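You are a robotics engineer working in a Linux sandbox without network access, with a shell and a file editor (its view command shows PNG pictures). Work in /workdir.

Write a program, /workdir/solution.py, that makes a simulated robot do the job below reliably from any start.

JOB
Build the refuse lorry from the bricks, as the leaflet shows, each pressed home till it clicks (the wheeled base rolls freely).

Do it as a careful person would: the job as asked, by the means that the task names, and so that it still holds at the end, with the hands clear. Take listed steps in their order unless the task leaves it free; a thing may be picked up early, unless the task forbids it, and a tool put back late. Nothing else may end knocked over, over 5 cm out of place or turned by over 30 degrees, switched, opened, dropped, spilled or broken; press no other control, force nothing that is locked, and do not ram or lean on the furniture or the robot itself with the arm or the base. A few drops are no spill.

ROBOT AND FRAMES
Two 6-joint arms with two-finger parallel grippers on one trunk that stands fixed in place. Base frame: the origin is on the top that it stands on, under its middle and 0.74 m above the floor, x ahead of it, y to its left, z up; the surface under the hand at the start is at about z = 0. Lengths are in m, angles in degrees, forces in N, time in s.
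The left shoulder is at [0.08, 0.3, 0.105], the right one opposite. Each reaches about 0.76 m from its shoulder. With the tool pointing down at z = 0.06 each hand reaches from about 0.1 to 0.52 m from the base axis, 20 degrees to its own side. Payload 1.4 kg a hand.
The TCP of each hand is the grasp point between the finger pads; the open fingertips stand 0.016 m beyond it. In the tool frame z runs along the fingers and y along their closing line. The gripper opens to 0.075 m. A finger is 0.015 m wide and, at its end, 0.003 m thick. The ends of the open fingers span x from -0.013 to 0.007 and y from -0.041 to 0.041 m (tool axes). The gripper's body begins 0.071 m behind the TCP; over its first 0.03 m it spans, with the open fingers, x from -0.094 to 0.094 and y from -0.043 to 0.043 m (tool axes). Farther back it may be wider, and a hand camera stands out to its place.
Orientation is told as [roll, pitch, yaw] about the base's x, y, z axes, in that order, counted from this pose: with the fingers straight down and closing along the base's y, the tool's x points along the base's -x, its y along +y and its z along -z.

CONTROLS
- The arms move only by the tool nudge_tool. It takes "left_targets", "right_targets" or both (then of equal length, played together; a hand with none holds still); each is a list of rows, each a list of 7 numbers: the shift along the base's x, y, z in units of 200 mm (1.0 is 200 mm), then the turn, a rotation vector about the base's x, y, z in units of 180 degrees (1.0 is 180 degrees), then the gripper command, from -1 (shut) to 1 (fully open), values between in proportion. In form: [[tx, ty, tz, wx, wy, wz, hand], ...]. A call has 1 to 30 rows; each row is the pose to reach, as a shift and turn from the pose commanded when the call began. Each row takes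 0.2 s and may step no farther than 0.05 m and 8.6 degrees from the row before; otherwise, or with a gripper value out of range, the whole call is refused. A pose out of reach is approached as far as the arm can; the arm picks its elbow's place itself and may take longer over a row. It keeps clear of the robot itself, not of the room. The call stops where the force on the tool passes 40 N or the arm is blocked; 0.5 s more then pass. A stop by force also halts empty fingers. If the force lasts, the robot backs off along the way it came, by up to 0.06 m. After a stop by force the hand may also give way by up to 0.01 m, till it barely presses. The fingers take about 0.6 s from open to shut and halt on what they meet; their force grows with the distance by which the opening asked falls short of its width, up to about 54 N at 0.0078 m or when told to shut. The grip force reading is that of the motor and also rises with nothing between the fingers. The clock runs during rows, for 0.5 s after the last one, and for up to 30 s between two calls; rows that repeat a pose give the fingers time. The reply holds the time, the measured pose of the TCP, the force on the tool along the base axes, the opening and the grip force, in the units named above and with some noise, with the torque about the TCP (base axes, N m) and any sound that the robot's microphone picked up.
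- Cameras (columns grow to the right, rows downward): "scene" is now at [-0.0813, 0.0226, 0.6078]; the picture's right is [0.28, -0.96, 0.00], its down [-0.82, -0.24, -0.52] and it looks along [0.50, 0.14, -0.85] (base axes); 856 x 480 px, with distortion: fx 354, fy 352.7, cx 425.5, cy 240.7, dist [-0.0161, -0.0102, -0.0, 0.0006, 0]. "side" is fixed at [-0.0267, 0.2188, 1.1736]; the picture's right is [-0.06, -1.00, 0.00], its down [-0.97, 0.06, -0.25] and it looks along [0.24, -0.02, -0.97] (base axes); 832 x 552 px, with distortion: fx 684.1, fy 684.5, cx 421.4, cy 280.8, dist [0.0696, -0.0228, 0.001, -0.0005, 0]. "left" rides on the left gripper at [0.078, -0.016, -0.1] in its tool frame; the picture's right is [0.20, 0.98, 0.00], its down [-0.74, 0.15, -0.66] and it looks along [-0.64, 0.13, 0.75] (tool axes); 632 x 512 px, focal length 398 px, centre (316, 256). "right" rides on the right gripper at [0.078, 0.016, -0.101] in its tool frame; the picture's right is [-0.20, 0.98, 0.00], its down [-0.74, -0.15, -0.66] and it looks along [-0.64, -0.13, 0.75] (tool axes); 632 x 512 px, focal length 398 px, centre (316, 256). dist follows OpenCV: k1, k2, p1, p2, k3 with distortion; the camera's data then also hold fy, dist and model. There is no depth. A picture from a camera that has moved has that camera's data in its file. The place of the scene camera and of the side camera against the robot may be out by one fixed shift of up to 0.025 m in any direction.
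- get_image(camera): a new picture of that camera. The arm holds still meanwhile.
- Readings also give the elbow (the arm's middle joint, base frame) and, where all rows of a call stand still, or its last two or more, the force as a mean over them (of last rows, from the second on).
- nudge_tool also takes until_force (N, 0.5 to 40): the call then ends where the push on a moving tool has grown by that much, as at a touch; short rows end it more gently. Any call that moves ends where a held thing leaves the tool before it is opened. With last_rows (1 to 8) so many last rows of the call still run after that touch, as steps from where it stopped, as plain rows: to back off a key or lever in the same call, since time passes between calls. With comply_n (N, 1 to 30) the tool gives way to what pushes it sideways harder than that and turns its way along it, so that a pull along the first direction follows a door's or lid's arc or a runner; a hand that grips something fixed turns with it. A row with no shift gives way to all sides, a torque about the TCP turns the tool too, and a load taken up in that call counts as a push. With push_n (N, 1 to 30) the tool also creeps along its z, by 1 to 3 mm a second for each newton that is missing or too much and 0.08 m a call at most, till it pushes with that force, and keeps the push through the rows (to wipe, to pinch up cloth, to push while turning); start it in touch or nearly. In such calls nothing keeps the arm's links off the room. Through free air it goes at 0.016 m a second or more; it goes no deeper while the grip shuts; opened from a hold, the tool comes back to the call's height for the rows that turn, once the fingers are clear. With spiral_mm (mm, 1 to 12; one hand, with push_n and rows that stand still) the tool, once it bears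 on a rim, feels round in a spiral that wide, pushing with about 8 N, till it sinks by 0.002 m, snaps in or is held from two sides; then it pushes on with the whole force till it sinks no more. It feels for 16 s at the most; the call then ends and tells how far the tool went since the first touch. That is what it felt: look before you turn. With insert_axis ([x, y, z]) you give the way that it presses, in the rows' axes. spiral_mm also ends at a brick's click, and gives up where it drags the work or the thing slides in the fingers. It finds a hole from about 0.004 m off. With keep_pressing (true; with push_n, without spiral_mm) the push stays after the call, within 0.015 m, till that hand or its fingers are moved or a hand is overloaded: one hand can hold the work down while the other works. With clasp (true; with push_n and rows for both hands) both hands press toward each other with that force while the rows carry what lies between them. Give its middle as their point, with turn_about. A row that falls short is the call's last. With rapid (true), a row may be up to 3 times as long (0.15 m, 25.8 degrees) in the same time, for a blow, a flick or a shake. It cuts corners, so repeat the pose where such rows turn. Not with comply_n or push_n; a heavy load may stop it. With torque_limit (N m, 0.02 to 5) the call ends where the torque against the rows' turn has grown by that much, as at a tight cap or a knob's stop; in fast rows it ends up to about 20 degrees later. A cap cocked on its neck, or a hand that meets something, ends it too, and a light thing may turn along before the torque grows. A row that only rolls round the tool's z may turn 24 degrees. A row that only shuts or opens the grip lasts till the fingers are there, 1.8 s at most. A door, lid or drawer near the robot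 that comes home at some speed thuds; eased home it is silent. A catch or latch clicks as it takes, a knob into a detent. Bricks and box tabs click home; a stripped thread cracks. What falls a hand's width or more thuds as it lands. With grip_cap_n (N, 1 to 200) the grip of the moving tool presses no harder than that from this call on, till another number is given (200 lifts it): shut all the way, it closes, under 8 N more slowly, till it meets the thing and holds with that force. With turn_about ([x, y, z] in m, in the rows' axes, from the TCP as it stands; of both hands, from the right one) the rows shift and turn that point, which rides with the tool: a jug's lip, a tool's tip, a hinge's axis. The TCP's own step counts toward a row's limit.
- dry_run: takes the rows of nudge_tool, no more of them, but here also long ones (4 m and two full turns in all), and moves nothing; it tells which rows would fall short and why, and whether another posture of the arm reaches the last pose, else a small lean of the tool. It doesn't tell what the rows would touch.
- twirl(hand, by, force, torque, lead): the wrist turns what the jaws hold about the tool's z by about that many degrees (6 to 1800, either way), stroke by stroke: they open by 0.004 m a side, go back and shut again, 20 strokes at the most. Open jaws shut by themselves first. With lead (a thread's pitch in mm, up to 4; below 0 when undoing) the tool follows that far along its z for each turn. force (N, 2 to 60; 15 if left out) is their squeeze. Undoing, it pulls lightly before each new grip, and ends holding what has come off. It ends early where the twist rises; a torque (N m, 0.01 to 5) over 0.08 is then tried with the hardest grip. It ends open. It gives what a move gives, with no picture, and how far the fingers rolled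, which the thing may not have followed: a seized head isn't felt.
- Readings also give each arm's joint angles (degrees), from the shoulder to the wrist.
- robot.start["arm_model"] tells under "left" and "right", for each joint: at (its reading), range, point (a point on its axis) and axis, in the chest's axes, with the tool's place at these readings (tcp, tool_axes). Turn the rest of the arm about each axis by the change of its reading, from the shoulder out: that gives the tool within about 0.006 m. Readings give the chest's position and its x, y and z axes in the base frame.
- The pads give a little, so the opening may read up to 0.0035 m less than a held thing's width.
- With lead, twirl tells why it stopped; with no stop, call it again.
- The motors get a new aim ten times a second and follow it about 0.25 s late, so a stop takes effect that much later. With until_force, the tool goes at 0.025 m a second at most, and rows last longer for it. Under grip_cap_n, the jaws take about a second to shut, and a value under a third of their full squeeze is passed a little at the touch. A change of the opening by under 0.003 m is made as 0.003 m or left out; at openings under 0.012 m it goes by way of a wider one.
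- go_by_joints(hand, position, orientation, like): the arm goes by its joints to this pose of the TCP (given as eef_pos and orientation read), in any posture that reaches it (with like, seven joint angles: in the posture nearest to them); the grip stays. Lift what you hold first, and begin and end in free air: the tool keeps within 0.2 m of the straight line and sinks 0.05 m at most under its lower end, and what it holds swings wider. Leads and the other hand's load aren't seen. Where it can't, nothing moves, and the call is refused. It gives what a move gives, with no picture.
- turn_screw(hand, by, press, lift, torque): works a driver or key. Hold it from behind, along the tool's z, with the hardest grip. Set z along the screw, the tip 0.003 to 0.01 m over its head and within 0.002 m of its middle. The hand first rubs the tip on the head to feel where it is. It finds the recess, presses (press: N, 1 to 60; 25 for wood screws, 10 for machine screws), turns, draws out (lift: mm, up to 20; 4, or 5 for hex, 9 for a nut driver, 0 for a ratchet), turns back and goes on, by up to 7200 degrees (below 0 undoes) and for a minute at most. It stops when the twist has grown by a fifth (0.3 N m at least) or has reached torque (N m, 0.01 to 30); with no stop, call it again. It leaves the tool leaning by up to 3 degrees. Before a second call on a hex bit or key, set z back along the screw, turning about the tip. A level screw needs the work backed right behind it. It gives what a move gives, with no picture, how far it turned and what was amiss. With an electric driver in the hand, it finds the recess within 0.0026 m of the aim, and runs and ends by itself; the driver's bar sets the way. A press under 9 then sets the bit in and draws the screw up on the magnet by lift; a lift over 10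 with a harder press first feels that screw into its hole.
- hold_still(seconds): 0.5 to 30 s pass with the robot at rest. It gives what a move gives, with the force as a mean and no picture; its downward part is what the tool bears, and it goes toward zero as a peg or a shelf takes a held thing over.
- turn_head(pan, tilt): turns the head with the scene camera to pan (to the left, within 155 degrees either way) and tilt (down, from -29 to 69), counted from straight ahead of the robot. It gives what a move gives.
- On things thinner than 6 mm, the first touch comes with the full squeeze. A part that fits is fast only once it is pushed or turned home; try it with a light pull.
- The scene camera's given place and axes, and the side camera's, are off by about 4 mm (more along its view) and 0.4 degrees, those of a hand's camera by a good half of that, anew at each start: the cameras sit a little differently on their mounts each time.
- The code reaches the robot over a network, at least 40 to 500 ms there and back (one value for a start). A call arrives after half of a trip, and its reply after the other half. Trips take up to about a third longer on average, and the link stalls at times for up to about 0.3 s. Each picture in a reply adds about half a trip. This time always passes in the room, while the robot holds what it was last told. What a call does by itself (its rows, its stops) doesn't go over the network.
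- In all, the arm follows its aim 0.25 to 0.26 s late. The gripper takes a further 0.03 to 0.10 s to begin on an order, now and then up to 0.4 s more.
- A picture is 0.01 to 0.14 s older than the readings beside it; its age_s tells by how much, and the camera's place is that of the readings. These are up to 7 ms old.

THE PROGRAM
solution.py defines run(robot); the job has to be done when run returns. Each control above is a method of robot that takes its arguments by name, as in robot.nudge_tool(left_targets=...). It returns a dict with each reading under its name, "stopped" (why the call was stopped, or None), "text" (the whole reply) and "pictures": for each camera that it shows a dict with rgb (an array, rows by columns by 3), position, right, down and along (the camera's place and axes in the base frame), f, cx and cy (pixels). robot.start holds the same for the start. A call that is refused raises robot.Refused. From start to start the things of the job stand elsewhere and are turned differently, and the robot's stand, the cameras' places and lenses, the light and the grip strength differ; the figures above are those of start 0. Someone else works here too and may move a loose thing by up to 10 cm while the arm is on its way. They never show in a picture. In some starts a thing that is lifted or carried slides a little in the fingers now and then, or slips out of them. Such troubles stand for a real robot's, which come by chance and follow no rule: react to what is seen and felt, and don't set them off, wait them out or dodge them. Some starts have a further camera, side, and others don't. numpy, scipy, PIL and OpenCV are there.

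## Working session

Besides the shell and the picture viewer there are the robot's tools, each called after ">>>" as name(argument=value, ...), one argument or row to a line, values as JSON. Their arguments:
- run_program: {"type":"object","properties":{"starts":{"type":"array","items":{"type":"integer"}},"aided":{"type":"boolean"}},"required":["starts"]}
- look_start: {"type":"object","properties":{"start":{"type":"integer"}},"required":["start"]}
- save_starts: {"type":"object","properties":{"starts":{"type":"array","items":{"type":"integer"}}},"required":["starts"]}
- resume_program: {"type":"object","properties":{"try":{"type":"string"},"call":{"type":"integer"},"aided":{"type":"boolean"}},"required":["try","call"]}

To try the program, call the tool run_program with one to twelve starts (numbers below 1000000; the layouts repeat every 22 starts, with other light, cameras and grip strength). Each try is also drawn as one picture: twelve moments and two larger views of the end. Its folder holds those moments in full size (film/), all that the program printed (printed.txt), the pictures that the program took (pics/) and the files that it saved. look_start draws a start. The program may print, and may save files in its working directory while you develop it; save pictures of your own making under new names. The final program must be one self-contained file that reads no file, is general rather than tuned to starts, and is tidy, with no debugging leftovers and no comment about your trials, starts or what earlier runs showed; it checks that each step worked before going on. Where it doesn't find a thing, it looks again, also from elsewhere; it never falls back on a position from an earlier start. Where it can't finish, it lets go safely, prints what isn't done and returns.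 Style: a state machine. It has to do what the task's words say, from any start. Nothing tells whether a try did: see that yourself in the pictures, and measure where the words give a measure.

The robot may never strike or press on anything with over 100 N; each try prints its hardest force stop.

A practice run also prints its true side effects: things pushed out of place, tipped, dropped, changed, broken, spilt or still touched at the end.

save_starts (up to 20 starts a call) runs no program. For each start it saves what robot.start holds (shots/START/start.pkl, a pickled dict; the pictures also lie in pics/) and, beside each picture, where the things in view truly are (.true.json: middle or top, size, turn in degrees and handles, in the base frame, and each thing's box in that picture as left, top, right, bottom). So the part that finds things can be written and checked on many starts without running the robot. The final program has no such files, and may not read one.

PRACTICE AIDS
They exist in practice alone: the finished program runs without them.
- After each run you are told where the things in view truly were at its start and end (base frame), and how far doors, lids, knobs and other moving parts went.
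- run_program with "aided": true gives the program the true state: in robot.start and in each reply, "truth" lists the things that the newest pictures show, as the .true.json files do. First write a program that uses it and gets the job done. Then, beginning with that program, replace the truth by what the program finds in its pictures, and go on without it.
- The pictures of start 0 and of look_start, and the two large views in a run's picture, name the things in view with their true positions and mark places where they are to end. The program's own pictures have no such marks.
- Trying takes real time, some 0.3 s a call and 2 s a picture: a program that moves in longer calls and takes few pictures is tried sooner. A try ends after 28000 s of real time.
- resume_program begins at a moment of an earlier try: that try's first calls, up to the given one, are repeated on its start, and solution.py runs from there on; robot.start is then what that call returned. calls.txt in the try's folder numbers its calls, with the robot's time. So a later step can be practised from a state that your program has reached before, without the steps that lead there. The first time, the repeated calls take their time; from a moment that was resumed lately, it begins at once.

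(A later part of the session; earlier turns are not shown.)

```bash
cd /workdir && cat dev/src/50_arm.py
```

```text
# ---------------------------------------------------------------- one arm

def joint_path(stops):
    """Joint readings from stop to stop, with a pause at each so that no corner is cut."""
    path = []
    for start, end in zip(stops, stops[1:]):
        count = int(np.abs((end - start) / [5, 5, 5, 7, 7, 7]).max() / DEG) + 1
        path += [start + (end - start) * (i + 1) / count for i in range(count)] + [end]
    return path


def tucked(swing, twist=0.0):
    return np.array([swing, -15 * DEG, 5 * DEG, -10 * DEG, 0, twist])


PARKED = np.array([0, -10, -45, -10, 0, 0]) * DEG


class Load:
    """A thing in the hand; seat is its pose in the tool frame."""

    SNUG = np.diag(np.square([0.25 * MM] * 3 + [0.35 * DEG] * 3))
    SLIDING = np.diag(np.square([4 * MM, 1.5 * MM, 4 * MM, 0.8 * DEG, 6 * DEG, 0.8 * DEG]))

    def __init__(self, thing, seat):
        self.thing, self.seat, self.score = thing, seat, None
        self.reference = None

    def balls(self):
        corners = self.thing.shape.corners()
        low, high = corners.min(0), corners.max(0)
        grid = [np.linspace(a, b, int((b - a) / 0.02) + 2) for a, b in zip(low, high)]
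        points = apply(self.seat, list(itertools.product(*grid)))
        return np.c_[points, np.zeros(len(points))]

    def sits_well(self):
        """Whether a part is held squarely enough, and near enough to its middle, to be built in."""
        kind, tool = self.thing.kind, inv(self.seat)
        tips = apply(tool, TIP * UP)
        aside = -tips[:2] @ tool[:2, 0]
        low, high = (5 * MM, 15 * MM) if kind.height > PLATE else (-2.5 * MM, 4 * MM)
        near, far = (-2 * MM, 4.5 * MM) if kind.width < 20 * MM else (-8 * MM, 7 * MM)
        return tool[2, 2] < -np.cos(5 * DEG) and low < tips[2] < high and near < aside < far

    def sight(self, view, mount, screens=()):
        """Fits the thing in a picture: where it sat before or, failing that, wherever it may have slid."""
        shape, fit = self.thing.shape, Fit(inv(mount) @ self.seat)
        if self.reference is not None:
            fit = view.fit(shape, self.reference, self.reference, self.SNUG, screens, (3, 3, 2, 2))
        if self.reference is None or fit.share > 0.3 and fit.score < self.score - 0.1:
            to_thing = adjoint(inv(self.seat))
            starts = [inv(mount) @ pose(ry(turn * DEG), (0, 0, sink * MM)) @ self.seat
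                      for turn in (0, -6, 6, -14, 14) for sink in (-3, 0, 4, 9)]
            starts = sorted((view.slide(shape, start, 30, screens) for start in starts), key=lambda s: -s[0])
            rival = max((view.fit(shape, start, inv(mount) @ self.seat, to_thing @ self.SLIDING @ to_thing.T, screens)
                         for _, start in starts[:4]), key=lambda found: found.score)
            if rival.score > fit.score + 0.05:
                fit, self.reference, self.score = rival, rival.seen, rival.score
        self.seat = mount @ fit.seen
        return fit


class Arm:
    """Moves one arm in terms of its joint readings, making up for the joints' friction."""

    def __init__(self, robot, side, world):
        self.robot, self.side, self.world = robot, side, world
        self.foot = np.r_[robot.start["arm_model"][side]["point"][0][:2], robot.start["chest position"][2]]
        self.other, self.load = None, None
        self.slack, self.grip = np.zeros(6), 1.0
        self.break_away = np.tile([1, 1, 1, 0.9, 1.15, 1.0], (2, 1)) * DEG
        self.pulse, self.skew, self.at_rest = None, np.zeros(6), False
        self.take(robot.start)
        self.aim = self.q.copy()
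        mount = inv(forward(self.q, self.foot)) @ camera_pose(robot.start["pictures"][side])
        self.calibration = Calibration(world.estimate, self.foot, mount, self.q)

    def take(self, reply):
        roll, pitch, yaw = np.array(reply[self.side + "_orientation"]) * DEG
        self.q = inverse(pose(rz(yaw) @ ry(pitch) @ rx(roll) @ DOWN, reply[self.side + "_eef_pos"]), self.foot)
        self.gap = reply[self.side + "_finger_gap"]
        self.force = np.array(reply[self.side + "_contact_force"])
        self.world.listen(reply)
        self.at_rest = False
        return reply

    def tool(self):
        return self.calibration.tool(self.q, self.slack)

    def solve(self, T, margin=0.0):
        """The readings at which the TCP truly has the pose T, or None where it cannot."""
        q = self.calibration.readings_for(T)
        if q is None or (q < LOWEST + margin).any() or (q > HIGHEST - margin).any():
            return None
        return q

    def eased(self, T):
        """The pose T, leaning outward as far as the wrist's range demands."""
        q = self.calibration.readings_for(T)
        if q is None:
            return T
        lean = rz(q[0])[:, 1] * -max(q[3] - HIGHEST[3] + 1 * DEG, 0)
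        return pose(exp6(np.r_[0, 0, 0, lean])[:3, :3] @ T[:3, :3], T[:3, 3])

    def look(self, background=None):
        """A picture, with the load fitted in it; background is a thing that may hide a part of the load."""
        view = View(self.robot.get_image(camera=self.side)["pictures"][self.side])
        view.calibration, view.slack = self.calibration, self.slack
        view.q = inverse(view.camera @ inv(self.calibration.stated_mount), self.foot)
        # The camera's stated place tells the joints more finely than the readings do, but a little askew.
        if self.at_rest:
            self.skew = view.q - self.q
        self.q = view.q - self.skew
        self.learn_friction()
        if not self.calibration.fingers_seen and self.gap > OPENING - 0.5 * MM:
            self.calibration.learn_seat(view)
        mount = self.calibration.mount()
        view.camera = self.calibration.tool(view.q, self.slack) @ mount
        view.screens = [solid.moved(inv(mount)) for solid in finger_solids(self.gap)]
        view.last_row = int(0.8 * view.height)
        if self.load is not None:
            solids = [] if background is None else background.shape.solids
            view.load = self.load.sight(view, mount, [s.moved(inv(view.camera) @ background.place()) for s in solids])
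            view.screens += [solid.moved(view.load.seen) for solid in self.load.thing.shape.solids]
            if self.load.thing.shape.studs:
                studs = np.array(self.load.thing.shape.studs) - UP * STUD / 2
                view.screens.append(box_round(studs, np.array([STUD_OUTER, STUD_OUTER, STUD / 2])).moved(view.load.seen))
        return view

    # Keeping clear of things.

    def bulk(self):
        """Two boxes round the arm as it stands parked, which it does whenever the other one moves."""
        points, axes, T = chain(PARKED, self.foot)
        links = link_balls(points, axes)[:, :3]
        column = np.r_[links[:3], [self.foot * [1, 1, 0]]]
        reach = np.r_[links[2:], apply(T, hand_balls(self.gap, self.side)[:, :3])]
        return [box_round(group, 0.045) for group in (column, reach)]

    def obstacles(self, margin, without=()):
        room, wary = self.world.room, self.world.wary
        things = [(thing.bulk(), margin + (4 * MM + wary / 2) * (thing.kind is BASE))
                  for thing in self.world.things if thing not in without]
        return Obstacles((room.fixtures, margin + room.doubt + wary), (room.plates, margin),
                         (room.mast + self.other.bulk(), 20 * MM + wary), *things)

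    def balls(self, gap=None, load=None):
        """The hand, with its load, as balls in the tool frame."""
        balls, load = hand_balls(self.gap if gap is None else gap, self.side), load or self.load
        return balls if load is None else np.r_[balls, load.balls()]

    def lowest(self, T, balls):
        return (apply(T, balls[:, :3])[:, 2] - balls[:, 3]).min()

    def clearances(self, q, balls, obstacles, floor=None):
        """The room that the arm has at q from each obstacle, from a floor and from its own upper arm."""
        floor = self.world.floor() if floor is None else floor
        points, axes, T = self.calibration.chain(q)
        hand = np.c_[apply(T, balls[:, :3]), balls[:, 3]]
        return np.r_[obstacles.clearances(np.r_[hand, link_balls(points, axes)]), (hand[:, 2] - hand[:, 3]).min() - floor,
                     self.elbow_room(points, hand) - 48 * MM - self.world.wary, outreach(q) - 50 * MM]

    def clearance(self, q, balls, obstacles, floor=None):
        return self.clearances(q, balls, obstacles, floor).min()

    def elbow_room(self, points, hand):
        ways = ((points[0] * [1, 1, 0], points[0]), (points[1], points[2]))
        return min((segment_distance(hand[:, :3], a, b) - hand[:, 3]).min() for a, b in ways)

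    def permits(self, path):
        """Asks the robot, where the hand comes near its body, whether it would follow a path."""
        body, balls = Obstacles((self.world.room.mast + self.other.bulk(), 0)), hand_balls(OPENING, self.side)
        for q in path:
            points, _, T = chain(q, self.foot)
            hand = np.c_[apply(T, balls[:, :3]), balls[:, 3]]
            if min(self.elbow_room(points, hand) - 40 * MM, body.clearances(hand).min()) < 50 * MM:
                chosen = [path[i] for i in np.unique(np.linspace(0, len(path) - 1, 30).round().astype(int))]
                reply = self.robot.dry_run(**{self.side + "_targets": self.rows(chosen)})
                return "every row is in reach" in reply["text"]
        return True

    @staticmethod
    def detours(start, goal):
        """Stops by way of which the arm may get from start to goal, the plainest first."""
        yield []
        for back in (10, 20):
            lift = np.array([0, -back * DEG, 0, 0, 0, 0])
            yield from ([start + lift], [goal + lift], [start + lift, goal + lift])
        for first, second in itertools.product((start[5], goal[5]), repeat=2):
            yield [tucked(start[0], first), tucked(goal[0], second)]

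    def ways(self, goal):
        """Free paths to the readings goal. Close to its two ends a path may be as cramped as they are."""
        balls, obstacles, chance = self.balls(), self.obstacles(15 * MM), np.random.default_rng(self.world.looks)
        ends = [(end, self.clearances(end, balls, obstacles)) for end in (self.q, goal)]

        def clear(path):
            for q in path:
                needs = [room - 2 * MM + 0.04 * max(np.abs(q - end).max() - 0.1, 0) for end, room in ends]
                if (self.clearances(q, balls, obstacles) < np.minimum(np.minimum(*needs), 0)).any():
                    return False
            return True

        def way_out(end):
            stops = np.clip(end + chance.normal(0, 20 * DEG, (150, 6)), LOWEST, HIGHEST)
            return next(([stop] for stop in stops if self.clearance(stop, balls, obstacles) > 10 * MM
                         and clear(joint_path([end, stop]))), [])

        for attempt in range(12):
            first, last = [self.q] + (way_out(self.q) if attempt else []), (way_out(goal) if attempt else []) + [goal]
            paths = (joint_path(first + stops + last) for stops in self.detours(first[-1], last[0]))
            yield from itertools.islice(filter(clear, paths), 2)

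    def travel(self, goal, onward=()):
        """Goes to the readings goal through free air; onward is the way that is to follow from there."""
        for path in itertools.islice(self.ways(goal), 3 if onward else 8):
            if self.permits(path + list(onward)):
                return self.follow(path)
        raise Trouble(f"the {self.side} arm has no free way")

    def hover_for(self, T, rise, balls, obstacles):
        """A pose, higher by rise, from which the hand can come straight to the pose T; or None."""
        for back in (UP, UP - T[:3, 2], -T[:3, 2])[:1 if T[2, 2] < -0.999 else 3]:
            stops = [shift(*back / back[2] * rise * share) @ T for share in (0, 0.2, 0.45, 1)]
            readings = (self.solve(stop, 2 * DEG) for stop in stops)
            if all(q is not None and self.clearance(q, balls, obstacles, -1 * MM) > 0 for q in readings):
                return stops[-1]
        return None

    def is_parked(self):
        return np.abs(self.q - PARKED).max() < 3 * DEG

    def park(self):
        if not self.is_parked():
            self.travel(PARKED)

    def vantage(self, point, twist, pitch, roll=0, distance=0.075):
        """Free readings from which the camera has a point before the fingertips; or None."""
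        R = rz(bearing(point - self.foot)) @ ry(pitch * DEG) @ rx(roll * DEG) @ rz(twist * DEG) @ DOWN
        q = self.solve(pose(R, point - R @ [0, 0, distance]))
        free = q is not None and self.clearance(q, self.balls(), self.obstacles(15 * MM)) > 0
        return q if free else None

    def rise(self, height):
        """Lifts the hand straight up or, where that is out of reach, by the shoulder alone."""
        if height < 0:
            return
        try:
            path = self.line(self.tool(), self.eased(shift(z=height) @ self.tool()), 0.01)
        except Trouble:
            lever = np.linalg.norm((self.tool()[:3, 3] - self.foot)[:2])
            path = joint_path([self.q, self.q - [0, height / max(lever, 0.25), 0, 0, 0, 0]])
        self.follow(path)

    def set_down(self):
        """Lowers a load on to whatever is under it, lets go and rises."""
        if self.load is not None:
            balls = self.load.balls()[:, :3]
            sinking = (shift(z=-depth) @ self.tool() for depth in np.arange(0, 0.4, 3 * MM))
            below = self.obstacles(0.0)
            end = next(T for T in sinking if min(below.distance(apply(T, balls)).min(), apply(T, balls)[:, 2].min()) < 0)
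            self.glide(end, 0.006)
            self.load = None
            self.set_gap(self.gap + 16 * MM)
            self.rise(60 * MM)

    # Moving.

    def rows(self, aims):
        origin, poses = forward(self.aim, self.foot), [forward(aim, self.foot) for aim in aims]
        return [np.r_[(T[:3, 3] - origin[:3, 3]) / 0.2, rotvec(T[:3, :3] @ origin[:3, :3].T) / np.pi, self.grip].tolist()
                for T in poses]

    def send(self, aims):
        """Plays joint aims, one a row, splitting rows and calls where they would be too long."""
        steps, last, self.pulse = [], self.aim, None
        for aim in aims:
            step = log6(inv(forward(last, self.foot)) @ forward(aim, self.foot))
            count = int(max(np.linalg.norm(step[:3]) / 0.042, np.linalg.norm(step[3:]) / (7.5 * DEG))) + 1
            steps += [last + (aim - last) * (i + 1) / count for i in range(count)]
            last = aim
        while steps:
            turns = np.array([np.linalg.norm(row[3:6]) for row in self.rows(steps[:30])])
            count = len(turns) if turns.max() < 0.9 else int(np.argmax(turns >= 0.9))
            reply = self.take(self.robot.nudge_tool(**{self.side + "_targets": self.rows(steps[:count])}))
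            self.aim, steps = steps[count - 1], steps[count:]
            if reply["stopped"] or "out of reach" in reply["text"]:
                self.aim = self.q.copy()
                raise Trouble(f"the {self.side} arm fell short: {reply['stopped']}")

    def follow(self, path, press=0.0):
        """Runs through joint readings, pressing down with a force; each aim leads by the lag of the moving joints."""
        aims, last, lead = [], self.q, np.zeros(6)
        for q in path:
            moving = np.abs(q - last) > 0.12 * DEG
            lead = np.where(moving, np.sign(q - last), lead)
            last = np.where(moving, q, last)
            aim = self.leaning(q, press) + lead * FRICTION_LAG
            aim[0] += lead[0] * 0.18 * DEG
            aims.append(np.clip(aim, LOWEST - 1.5 * DEG, HIGHEST + 0.5 * DEG))
        self.slack = np.where(lead != 0, lead, self.slack)
        self.send(aims)

    def glide(self, end, pace=0.01):
        self.follow(self.line(self.tool(), end, pace))

    def settle(self):
        """Aims at where the arm is, which stops its creeping and rids the aim of its gathered error."""
        T = forward(self.q, self.foot)
        angles = Rotation.from_matrix(T[:3, :3] @ DOWN).as_euler("xyz", degrees=True)
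        try:
            aim = self.q
            self.take(self.robot.go_by_joints(hand=self.side, position=T[:3, 3].tolist(), orientation=angles.tolist()))
            self.aim = aim
        except self.robot.Refused:
            self.send([self.q] * 3)
        self.at_rest = True

    def lift_a_little(self, height):
        """Lifts the hand by the shoulder alone, aiming higher and higher till it has come up."""
        start, turn = self.q, height / np.linalg.norm((self.tool()[:3, 3] - self.foot)[:2])
        for extra in np.arange(0, 3, 0.5) * DEG:
            self.follow([start - [0, turn + extra, 0, 0, 0, 0]] * 3)
            if start[1] - self.q[1] > 0.7 * turn:
                break
        self.settle()

    def flick(self, change):
        """Turns the wrist's three joints by small angles; the smallest need a pulse that breaks their friction."""
        start, change = self.q, np.r_[0, 0, 0, change]
        way = np.sign(change)
        self.slack = np.where(way != 0, way, self.slack)
        if np.abs(change).max() > 0.7 * DEG:
            return self.send([start] + [start + change + way * FRICTION_LAG * 1.1] * 4 + [start + change])
        kick = way * self.break_away[(way > 0).astype(int), np.arange(6)]
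        self.send([start, start + kick + change / 0.45, start + change / 2])
        self.pulse = start, change

    def learn_friction(self):
        """Sets the next pulses by how far the last one has turned the joints."""
        if self.pulse is not None:
            (start, change), self.pulse = self.pulse, None
            way = np.sign(change)
            moved, which = way * (self.q - start), ((way > 0).astype(int), np.arange(6))
            short = np.where(moved < 0.25 * np.abs(change), 0.2 * DEG,
                             np.clip(np.abs(change) - moved, -0.15 * DEG, 0.15 * DEG))
            self.break_away[which] = np.clip(self.break_away[which] + short * np.abs(way), 0.5 * DEG, 2.2 * DEG)
            note("    flick", change[3:] / DEG, (self.q - start)[3:] / DEG, self.break_away[which][3:] / DEG)

    def readings(self, T):
        q = self.solve(T)
        if q is None:
            raise Trouble("a pose is out of reach")
        return q

    def line(self, start, end, pace):
        """Joint readings along the straight way between two true poses."""
        step = log6(inv(start) @ end)
        count = int(max(np.linalg.norm(step[:3]) / pace, np.linalg.norm(step[3:]) / (6 * DEG))) + 1
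        return [self.readings(between(start, end, (i + 1) / count)) for i in range(count)]

    def leaning(self, q, force, point=None):
        """The aim at which the arm, held at the readings q, presses down with a force at a point or its fingertips."""
        point = apply(self.calibration.tool(q), TIP * UP) if point is None else point
        return q - self.calibration.jacobian(q, point)[2] * force / STIFFNESS

    def touch_down(self, stoop):
        """Lets the hand down by the shoulder alone till it bears lightly. Returns the readings to lean from."""
        q = self.q + [0, stoop + 1.1 * DEG, 0, 0, 0, 0]
        self.send([self.q, (self.q + q) / 2, q] + [q + [0, 0.7 * DEG, 0, 0, 0, 0]] * 4)
        return q

    def rocking(self, point):
        """The turns of the joints that tip the hand outward about a point, for each radian."""
        return np.linalg.solve(self.calibration.jacobian(self.q, point), np.r_[0, 0, 0, -rz(self.q[0])[:, 1]])

    def bear_down(self, q, point, force, tip=0.0):
        """Leans on a point till the force is read, tipping the hand outward meanwhile. Returns the last aim."""
        asked, turn = 4.0, self.rocking(point) * tip
        more = force - 8 - asked
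        for _ in range(4):
            ramp = np.r_[np.linspace(asked, asked + more, int(more / 4) + 2)[1:], [asked + more] * 2]
            self.send([self.leaning(q, push, point) + turn * min(push / 28, 1) for push in ramp])
            asked, more = asked + more, min(force - self.force[2], force + 10 - asked - more)
            note("  lean", round(asked), self.world.clicks, self.force, (self.q - q) / DEG)
            if more < 2:
                break
        return self.aim

    def ask_gap(self, gap):
        self.grip = float(np.clip(2 * gap / OPENING - 1, -1, 1))

    def set_gap(self, gap):
        self.ask_gap(gap)
        self.send([self.q] * 5)

    def correction(self, have, want, q=None):
        """The turns of the shoulder and the wrist that bring a pose that rides on the hand to another."""
        miss = np.r_[want[:3, 3] - have[:3, 3], rotvec(want[:3, :3] @ have[:3, :3].T)[2]]
        J = self.calibration.jacobian(self.q if q is None else q, have[:3, 3])
        return np.linalg.solve(J[np.ix_([0, 1, 2, 5], [1, 3, 4, 5])], miss)
```

```bash
cd /workdir && cat dev/src/46_world.py && cat dev/debug.py
```

```text
# ---------------------------------------------------------------- the things on the table

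class Thing:
    """A part, or the lorry, that rests on the table; rest is its pose over its spot there."""

    LOOSE = np.array([30 * MM, 30 * MM, 20 * DEG])

    def __init__(self, estimate, kind, place, rest=np.eye(4)):
        self.estimate, self.kind, self.shape, self.rest = estimate, kind, kind.shape, rest
        self.last_seen = 0
        self.put(place, self.LOOSE)

    def spot(self):
        return flat(*self.estimate.mean[self.index])

    def place(self):
        return self.spot() @ self.rest

    def middle(self):
        return self.spot()[:3, 3]

    def lean(self):
        return np.arccos(np.clip(self.rest[2, 2], -1, 1))

    def upright(self):
        return self.lean() < 5 * DEG

    def top(self):
        return apply(self.rest, self.shape.corners())[:, 2].max()

    def put(self, place, spread):
        """Notes that the thing now lies about at this place."""
        self.anchor = flat_terms(place @ inv(self.rest))
        self.index = self.estimate.add(self.anchor, np.diag(np.square(spread)))

    def slopes(self):
        """How its three numbers move it in its own frame."""
        S = np.zeros((6, 3))
        S[:2, :2], S[5, 2] = rz(-self.estimate.mean[self.index[2]])[:2, :2], 1
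        return adjoint(inv(self.rest)) @ S

    def bulk(self, spot=None):
        groups = [self.shape.corners()]
        if self.kind is BASE:
            groups = [BASE.shape.corners(), groups[0][np.abs(groups[0][:, 1]) < BASE.width / 2]]
        return [box_round(corners).moved(self.place() if spot is None else spot @ self.rest) for corners in groups]


def freedom(rest, roam):
    """The covariance, in its own frame, of a thing that may have slid by about roam and turned to match."""
    A = adjoint(inv(rest))
    return A @ np.diag(np.square([roam, roam, 0, 0, 0, roam / 0.06])) @ A.T


class World:
    """What is known of the table: where the things are, and which spots still need a look."""

    RANGE, WARY = 0.37, 12 * MM

    def __init__(self):
        self.estimate, self.things, self.room, self.looks = Filter(), [], None, 0
        self.stock = Counter([BASE] + [slot.kind for slot in LEAFLET])
        self.base_found, self.lost_lorry, self.fallen = False, None, Counter()
        self.wary = self.WARY
        self.clicks, self.glimpses = 0, []
        xs, ys = np.arange(-0.2, 0.85, 0.015), np.arange(-1.05, 1.05, 0.015)
        self.cells = np.array([(x, y, 0.0) for x in xs for y in ys])
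        self.unseen = np.zeros(len(self.cells))

    def listen(self, reply):
        """Counts the parts that are home: each clicks as it gets there, and pops if it comes up again."""
        heard = " ".join(line for line in reply.get("text", "").splitlines() if line.startswith("heard"))
        self.clicks += heard.count("click") - heard.count("pop")

    def foretell(self, view, thing):
        """A thing's pose in the camera's frame, the unknowns that it hangs on, their slopes, and its noise."""
        view.camera = view.calibration.tool(view.q, view.slack) @ view.calibration.mount()
        seen = inv(view.camera) @ thing.place()
        slopes, noise = view.calibration.effects(view.q, view.slack, seen)
        # The swing's slope is taken at a fixed point, or the filter would think it can tell the swing's offset.
        lever = thing.anchor - view.calibration.stated_foot
        slopes[:, 0] = thing.slopes() @ [lever[1], -lever[0], -1]
        return seen, np.r_[view.calibration.index, thing.index], np.c_[slopes, thing.slopes()], noise

    def screens(self, view, thing):
        return [solid.moved(inv(view.camera)) for other in self.things
                if other is not thing and np.linalg.norm(other.middle() - thing.middle()) < 0.15
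                for solid in other.bulk()]

    def find(self, view, thing, roam=5 * MM, strain=0.0, sway=0.0):
        """Fits a known thing near where it is thought to be.

        Strain allows for an arm that bends under load, and sway for a turn about the thing's length.
        """
        seen, index, slopes, noise = self.foretell(view, thing)
        spread = self.estimate.spread(index, slopes) + noise + freedom(thing.rest, roam)
        spread += np.diag(np.square([strain] * 3 + [strain / 0.12] * 3))
        spread[3, 3] += sway ** 2
        screens = self.screens(view, thing)
        reach = 2 * np.sqrt(np.trace(spread[:3, :3])) * view.focal / seen[2, 3]
        count = int(np.sqrt(np.trace(spread[3:, 3:])) / (3 * DEG))
        turns = [inv(thing.rest) @ flat(0, 0, i * 5 * DEG) @ thing.rest for i in range(-count, count + 1)]
        _, start = max((view.slide(thing.shape, seen @ turn, reach, screens) for turn in turns), key=lambda s: s[0])
        return view.fit(thing.shape, start, seen, spread, screens)

    def off_by_a_stud(self, view, shape, fit, screens=()):
        """Rows of studs look alike: tries the fits one stud away, and goes on while one is better."""
        loose = np.diag(np.square([3 * MM] * 3 + [1 * DEG] * 3))
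        for _ in range(3):
            starts = [fit.seen @ shift(x * PITCH, y * PITCH) for x, y in ((1, 0), (-1, 0), (0, 1), (0, -1))]
            rival = max((view.fit(shape, start, start, loose, screens, (3, 2)) for start in starts), key=lambda f: f.score)
            if rival.score <= fit.score:
                break
            fit = rival
        return fit

    def absorb(self, view, thing, fit):
        """Learns from a sight. One that is out of line is put down to the thing having moved, then to the arm."""
        for attempt in range(5):
            seen, index, slopes, noise = self.foretell(view, thing)
            spread = self.estimate.spread(index, slopes) + noise * 4 ** max(attempt - 1, 0)
            deviation = np.linalg.solve(fit.information + np.linalg.inv(spread), fit.pull(seen))
            if deviation @ np.linalg.solve(spread, deviation) < 30:
                break
            if attempt == 0:
                thing.put(view.camera @ fit.seen, Thing.LOOSE)
            elif fit.score > 0.75 and fit.count > 150:
                self.estimate.loosen(view.calibration.index, Calibration.DRIFT * 15)
        self.estimate.update(index, slopes, spread, fit.information, fit.pull(seen))
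        self.foretell(view, thing)
        thing.last_seen = self.looks

    def survey(self, view):
        """Brings the map up to date with a picture from a hand's camera."""
        self.looks += 1
        self.estimate.loosen(view.calibration.index, Calibration.DRIFT)
        explained = np.zeros((view.height, view.width), bool)
        for thing in sorted(self.things, key=lambda thing: np.linalg.norm(thing.middle() - view.camera[:3, 3])):
            explained |= self.revisit(view, thing)
        pixels = np.dstack(np.meshgrid(np.arange(2, view.width, 4), np.arange(2, view.height, 4)))
        ground = view.on_level(pixels)
        near = np.linalg.norm(ground - view.camera[:3, 3], axis=2) < self.RANGE + 0.1
        usable = (near & self.room.is_open(ground, 2 * MM)).repeat(4, 0).repeat(4, 1)[:view.height, :view.width]
        usable &= view.unscreened
        colours = ("green", "orange", "blue", "yellow", "plain")
        for blob in self.blobs(view, np.any([view.colours[colour] for colour in colours], axis=0) & usable & ~explained):
            explained |= self.recapture(view, blob, usable & ~explained)
        for colour in colours:
            for blob in self.blobs(view, view.colours[colour] & usable & ~explained):
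                explained |= self.recognise(view, blob, colour, usable & ~explained)
        self.drop_surplus()
        looked = view.sample(view.unscreened, self.cells) & (
            np.linalg.norm(self.cells - view.camera[:3, 3], axis=1) < self.RANGE)
        settled = view.sample(explained | ~grown(~view.colours["table"] & ~explained, 2), self.cells)
        self.unseen[looked] *= np.where(settled[looked], 0.0, 0.5)
        for kind, point, look in self.glimpses:
            if look == self.looks and kind in self.missing():
                self.unseen[np.linalg.norm(self.cells - point, axis=1) < 25 * MM] = 3.0

    def revisit(self, view, thing):
        """Confirms a known thing, or forgets it if its place is bare. Returns the pixels that it explains."""
        seen = self.foretell(view, thing)[0]
        if seen[2, 3] < 0.05:
            return False
        mask = view.silhouette(apply(seen, thing.shape.corners()))
        shown = mask & view.unscreened
        if shown.sum() < 100 or np.linalg.norm(seen[:3, 3]) > self.RANGE:
            return grown(mask, 8)
        fit = self.find(view, thing)
        if thing.kind is BASE and fit.share > 0.6:
            fit = self.off_by_a_stud(view, thing.shape, fit, self.screens(view, thing))
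        if fit.score > thing.kind.good_score and fit.share > 0.45:
            self.absorb(view, thing, fit)
            return grown(view.silhouette(apply(fit.seen, thing.shape.corners())), 4)
        whole = shown.sum() > 0.6 * cv2.contourArea(view.outline(apply(seen, thing.shape.corners())))
        if not whole or thing.kind is BASE and fit.score > 0.42:
            return grown(mask, 4)
        thing.last_seen = -1
        if thing.kind is BASE or view.colours["table"][shown].mean() > 0.7:
            self.forget(thing)
        return False

    def recapture(self, view, blob, usable):
        """Takes the lost lorry back into the map if a blob of all colours shows it. Returns its pixels."""
        lorry = self.lost_lorry
        if lorry is None or blob.sum() < 4000:
            return False
        fit = self.guess(view, blob, usable, lorry.shape, np.eye(4), lorry.anchor[2] + np.arange(-88, 89, 4) * DEG, 2)
        fit = self.off_by_a_stud(view, lorry.shape, fit)
        if fit.score < BASE.good_score or fit.share < 0.35:
            return False
        lorry.put(view.camera @ fit.seen, Thing.LOOSE)
        self.absorb(view, lorry, fit)
        self.things = [thing for thing in self.things if lorry.bulk()[0].distance(thing.middle() + 3 * MM * UP) > 0]
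        self.things.append(lorry)
        self.lost_lorry = None
        return grown(view.silhouette(apply(fit.seen, lorry.shape.corners())), 4)

    def forget(self, thing):
        if thing in self.things:
            self.things.remove(thing)
        if thing.kind is BASE and self.base_found:
            self.lost_lorry = thing
        self.doubt(thing.middle(), 0.14)

    def floor(self):
        """The height above which a hand is clear of whatever is not in the map."""
        return 50 * MM if self.lost_lorry is None else self.lost_lorry.top() + 14 * MM

    def doubt(self, point, radius):
        near = np.linalg.norm((self.cells - point)[:, :2], axis=1) < radius
        self.unseen[near & self.room.is_open(self.cells, 8 * MM)] = 1.0

    @staticmethod
    def blobs(view, mask):
        mask = cv2.morphologyEx(mask.astype(np.uint8), cv2.MORPH_CLOSE, np.ones((5, 5)))
        count, labels, stats, middles = cv2.connectedComponentsWithStats(
            cv2.morphologyEx(mask, cv2.MORPH_OPEN, np.ones((5, 5))))
        for label in range(1, count):
            distance = np.linalg.norm(view.on_level(middles[label]) - view.camera[:3, 3])
            if distance < World.RANGE and stats[label, cv2.CC_STAT_AREA] * (distance / view.focal) ** 2 > 3e-4:
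                yield labels == label

    def recognise(self, view, blob, colour, usable):
        """Tries each kind of that colour on a blob and takes the best into the map. Returns its pixels."""
        colour = view.shade(blob) if colour == "plain" else colour
        kinds = [kind for kind in KINDS if kind.colour == colour and self.stock[kind] and not (kind is BASE and self.base_found)]
        guesses = [(self.guess(view, blob, usable, kind.shape, rest, kind.turns(rest)), kind, rest)
                   for kind in kinds for rest in [np.eye(4)] + (kind.tumbles() if self.fallen[kind] else [])]
        if not guesses:
            return False
        fit, kind, rest = max(guesses, key=lambda guess: guess[0].evidence())
        if kind is BASE:
            fit = self.off_by_a_stud(view, kind.shape, fit)
        sure = fit.score > (0.65 if fit.share > 0.75 else 0.8) and fit.share > (0.75 if kind is BASE else 0.55)
        if not (sure or self.often_glimpsed(kind, view, fit)):
            return False
        thing = Thing(self.estimate, kind, view.camera @ fit.seen, rest)
        self.absorb(view, thing, fit)
        self.things = [other for other in self.things
                       if other.kind is BASE or np.linalg.norm(other.middle() - thing.middle()) > 0.025]
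        self.things.append(thing)
        return grown(view.silhouette(apply(fit.seen, kind.shape.corners())), 4)

    def often_glimpsed(self, kind, view, fit):
        """A doubtful sight of a missing thing calls for a closer look; the third that agrees is believed."""
        if fit.score < 0.53 or fit.share < (0.75 if kind is BASE else 0.5) or kind not in self.missing():
            return False
        point = (view.camera @ fit.seen)[:3, 3]
        self.glimpses.append((kind, point, self.looks))
        agreeing = [other is kind and np.linalg.norm(known - point) < 15 * MM for other, known, _ in self.glimpses]
        return sum(agreeing) % 3 == 0

    def guess(self, view, blob, usable, shape, rest, turns, effort=1):
        """The best fit of a shape to a blob, starting from the turns and places at which their outlines agree."""
        corners = shape.corners()
        corners = corners[ConvexHull(corners).vertices]
        level = apply(rest, corners)[:, 2].max() / 2
        blob, usable = (mask[::4, ::4].astype(np.uint8) for mask in (blob, usable))

        def drawn(seen):
            return cv2.fillConvexPoly(np.zeros_like(blob), view.outline(apply(seen, corners)), 1, shift=2) & usable

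        def middle(mask):
            moments = cv2.moments(mask)
            return view.on_level(4 * np.array([moments["m10"], moments["m01"]]) / moments["m00"], level)

        def overlap(seen):
            mask = drawn(seen)
            return np.count_nonzero(mask & blob) / np.count_nonzero(mask | blob)

        poses, target = [], middle(blob)
        for turn in turns:
            seen = inv(view.camera) @ flat(*target[:2], turn) @ rest
            for _ in range(3 * effort):
                mask = drawn(seen)
                if mask.any():
                    seen = inv(view.camera) @ shift(*target - middle(mask)) @ view.camera @ seen
            poses.append(seen)
        overlaps = np.array([overlap(seen) for seen in poses])
        chosen = [poses[i] for i in np.argsort(-overlaps)[:12 * effort] if overlaps[i] > max(0.45, overlaps.max() - 0.12)]
        starts = sorted(((*view.slide(shape, seen, 12 * effort ** 2), seen) for seen in chosen), key=lambda s: -s[0])
        fits = [Fit(poses[0])]
        for _, start, seen in starts[:3 * effort]:
            slopes, noise = view.calibration.effects(view.q, view.slack, seen)
            spread = self.estimate.spread(view.calibration.index, slopes) + noise + freedom(rest, 20 * MM)
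            fits.append(view.fit(shape, start, seen, spread))
        return max((fit for fit in fits if fit.count == 0 or overlap(fit.seen) > 0.5), key=Fit.evidence)

    def drop_surplus(self):
        """Where a kind is in the map too often, one has been moved: the one seen longest ago goes."""
        for kind in KINDS:
            found = sorted((thing for thing in self.things if thing.kind is kind), key=lambda thing: -thing.last_seen)
            for thing in found[self.stock[kind]:]:
                self.things.remove(thing)

    def missing(self):
        return [kind for kind in KINDS if sum(thing.kind is kind for thing in self.things) < self.stock[kind]]
import pickle,time
np.set_printoptions(precision=2,suppress=True,linewidth=200,legacy='1.25')
def show(T): return np.r_[T[:3,3]/MM,rotvec(T[:3,:3])/DEG].round(1)
_log=open('notes.txt','w');_calls=[0,60]
_print=print;_said=Counter()
def note(*a): a and _print(f"[{_calls[0]}]",*[tuple(map(float,x)) if isinstance(x,(tuple,list)) and x and isinstance(x[0],float) else x for x in a],file=_log,flush=True)
def print(*a):
    note('##',*a)
    a=[str(x)[:70] for x in a]
    if str(a[0]).startswith('Step'): _calls[1]=_calls[0]
    elif not str(a[0]).startswith('Not done'):
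        _said[a[0][:30]]+=1
        if _said[a[0][:30]]<3: _print(f'[{_calls[0]}]',*a)
SAVE=('bring','inspect','recover')
RESUME=None
_fixed={id(x):i for i,x in enumerate(KINDS+LEAFLET+[k.shape for k in KINDS])}
class _P(pickle.Pickler):
    def persistent_id(s,o): return 'robot' if isinstance(o,_Counted) else _fixed.get(id(o))
def _save(j,name):
    views=j.world.room.views if j.world.room else None
    try:
        if views:
            import copy,gzip
            j.world.room.views=[copy.copy(v) for v in views]
            for v in j.world.room.views: v.rgb=v.smooth=None
        import gzip
        with gzip.open(f'state_{_calls[0]}.pkl','wb',1) as f: _P(f).dump((name,j))
    except Exception as e: note('save failed',repr(e))
    finally:
        if views: j.world.room.views=views
def _load(path,robot):
    fixed=KINDS+LEAFLET+[k.shape for k in KINDS]
    class U(pickle.Unpickler):
        def persistent_load(s,p): return robot if p=='robot' else fixed[p]
        def find_class(s,m,n): return globals()[n] if isinstance(globals().get(n),type) and globals()[n].__module__==Job.__module__ else super().find_class(m,n)
    return U(__import__('gzip').open(path,'rb')).load()
def _wrap(name):
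    f=getattr(Job,name)
    def g(self):
        e=self.errand
        note('>',name,round(time.process_time()),*((e.arm.side,e.thing.kind.name,flat_terms(e.thing.spot())*[1,1,1/DEG],'tilt',round(np.arccos(-e.grasp.tool[2,2])/DEG),'w',e.grasp.width,'to',None if e.spot is None else flat_terms(e.spot)*[1,1,1/DEG]) if name=='reach' else ()))
        if name in SAVE: _save(self,name)
        r=f(self)
        if name=='study_base': pickle.dump(dict(heads=[(v.rgb,v.camera,v.focal,v.centre) for v in self.world.room.views],things=[(t.kind.name,t.place()) for t in self.world.things]),open('map.pkl','wb'))
        return r
    g.__name__=name;setattr(Job,name,g)
for _n in 'view_room search study_base decide prepare_site reach drag descend grip put_down bring lower align press start_over try_lifting tamp release inspect recover finish'.split():
    if hasattr(Job,_n): _wrap(_n)
class _Cap(BaseException): pass
class _Counted:
    def __init__(s,r): s._r=r
    def __getattr__(s,n):
        f=getattr(s._r,n)
        if n in('start','Refused'): return f
        def g(**k):
            _calls[0]+=1
            if _calls[0]-_calls[1]>300: raise _Cap
            r=f(**k)
            if 'heard' in r.get('text',''): note('  ',n,[l for l in r['text'].split('\n') if 'heard' in l])
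            if n=='dry_run' and 'every row is in reach' not in r['text']: note('  dry',len(list(k.values())[0]),[l[:200] for l in r['text'].split('\n') if 'row' in l][:1])
            if r.get('stopped') or (n!='dry_run' and 'out of reach' in r['text']): note('!!',n,[l for l in r['text'].split('\n') if not l.startswith(('left_','right_','chest','head','truth'))])
            return r
        return g
def run(robot):
    import sys,types
    if Job.__module__ not in sys.modules or getattr(sys.modules[Job.__module__],'Job',None) is not Job:
        m=types.ModuleType('lorry_mod');m.__dict__.update(globals());sys.modules['lorry_mod']=m
        for c in [c for c in globals().values() if isinstance(c,type) and c.__module__==Job.__module__]: c.__module__='lorry_mod'
    if RESUME:
        name,j=_load('/workdir/runs/%s/state_%d.pkl'%RESUME,_Counted(robot));_calls[:]=RESUME[1],RESUME[1]
        return _go(j,name)
    pickle.dump({k:(v if k!='pictures' else {c:{a:b for a,b in p.items() if a!='rgb'} for c,p in v.items()}) for k,v in robot.start.items()},open('start.pkl','wb'))
    _go(Job(_Counted(robot)),'view_room')
def _go(j,name):
    try: j.run(getattr(j,name))
    except _Cap: _print('CAP')
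    _print('placed',20-len(j.to_do),'clicks',j.world.clicks,'calls',_calls[0],'cpu',round(time.process_time()))
```

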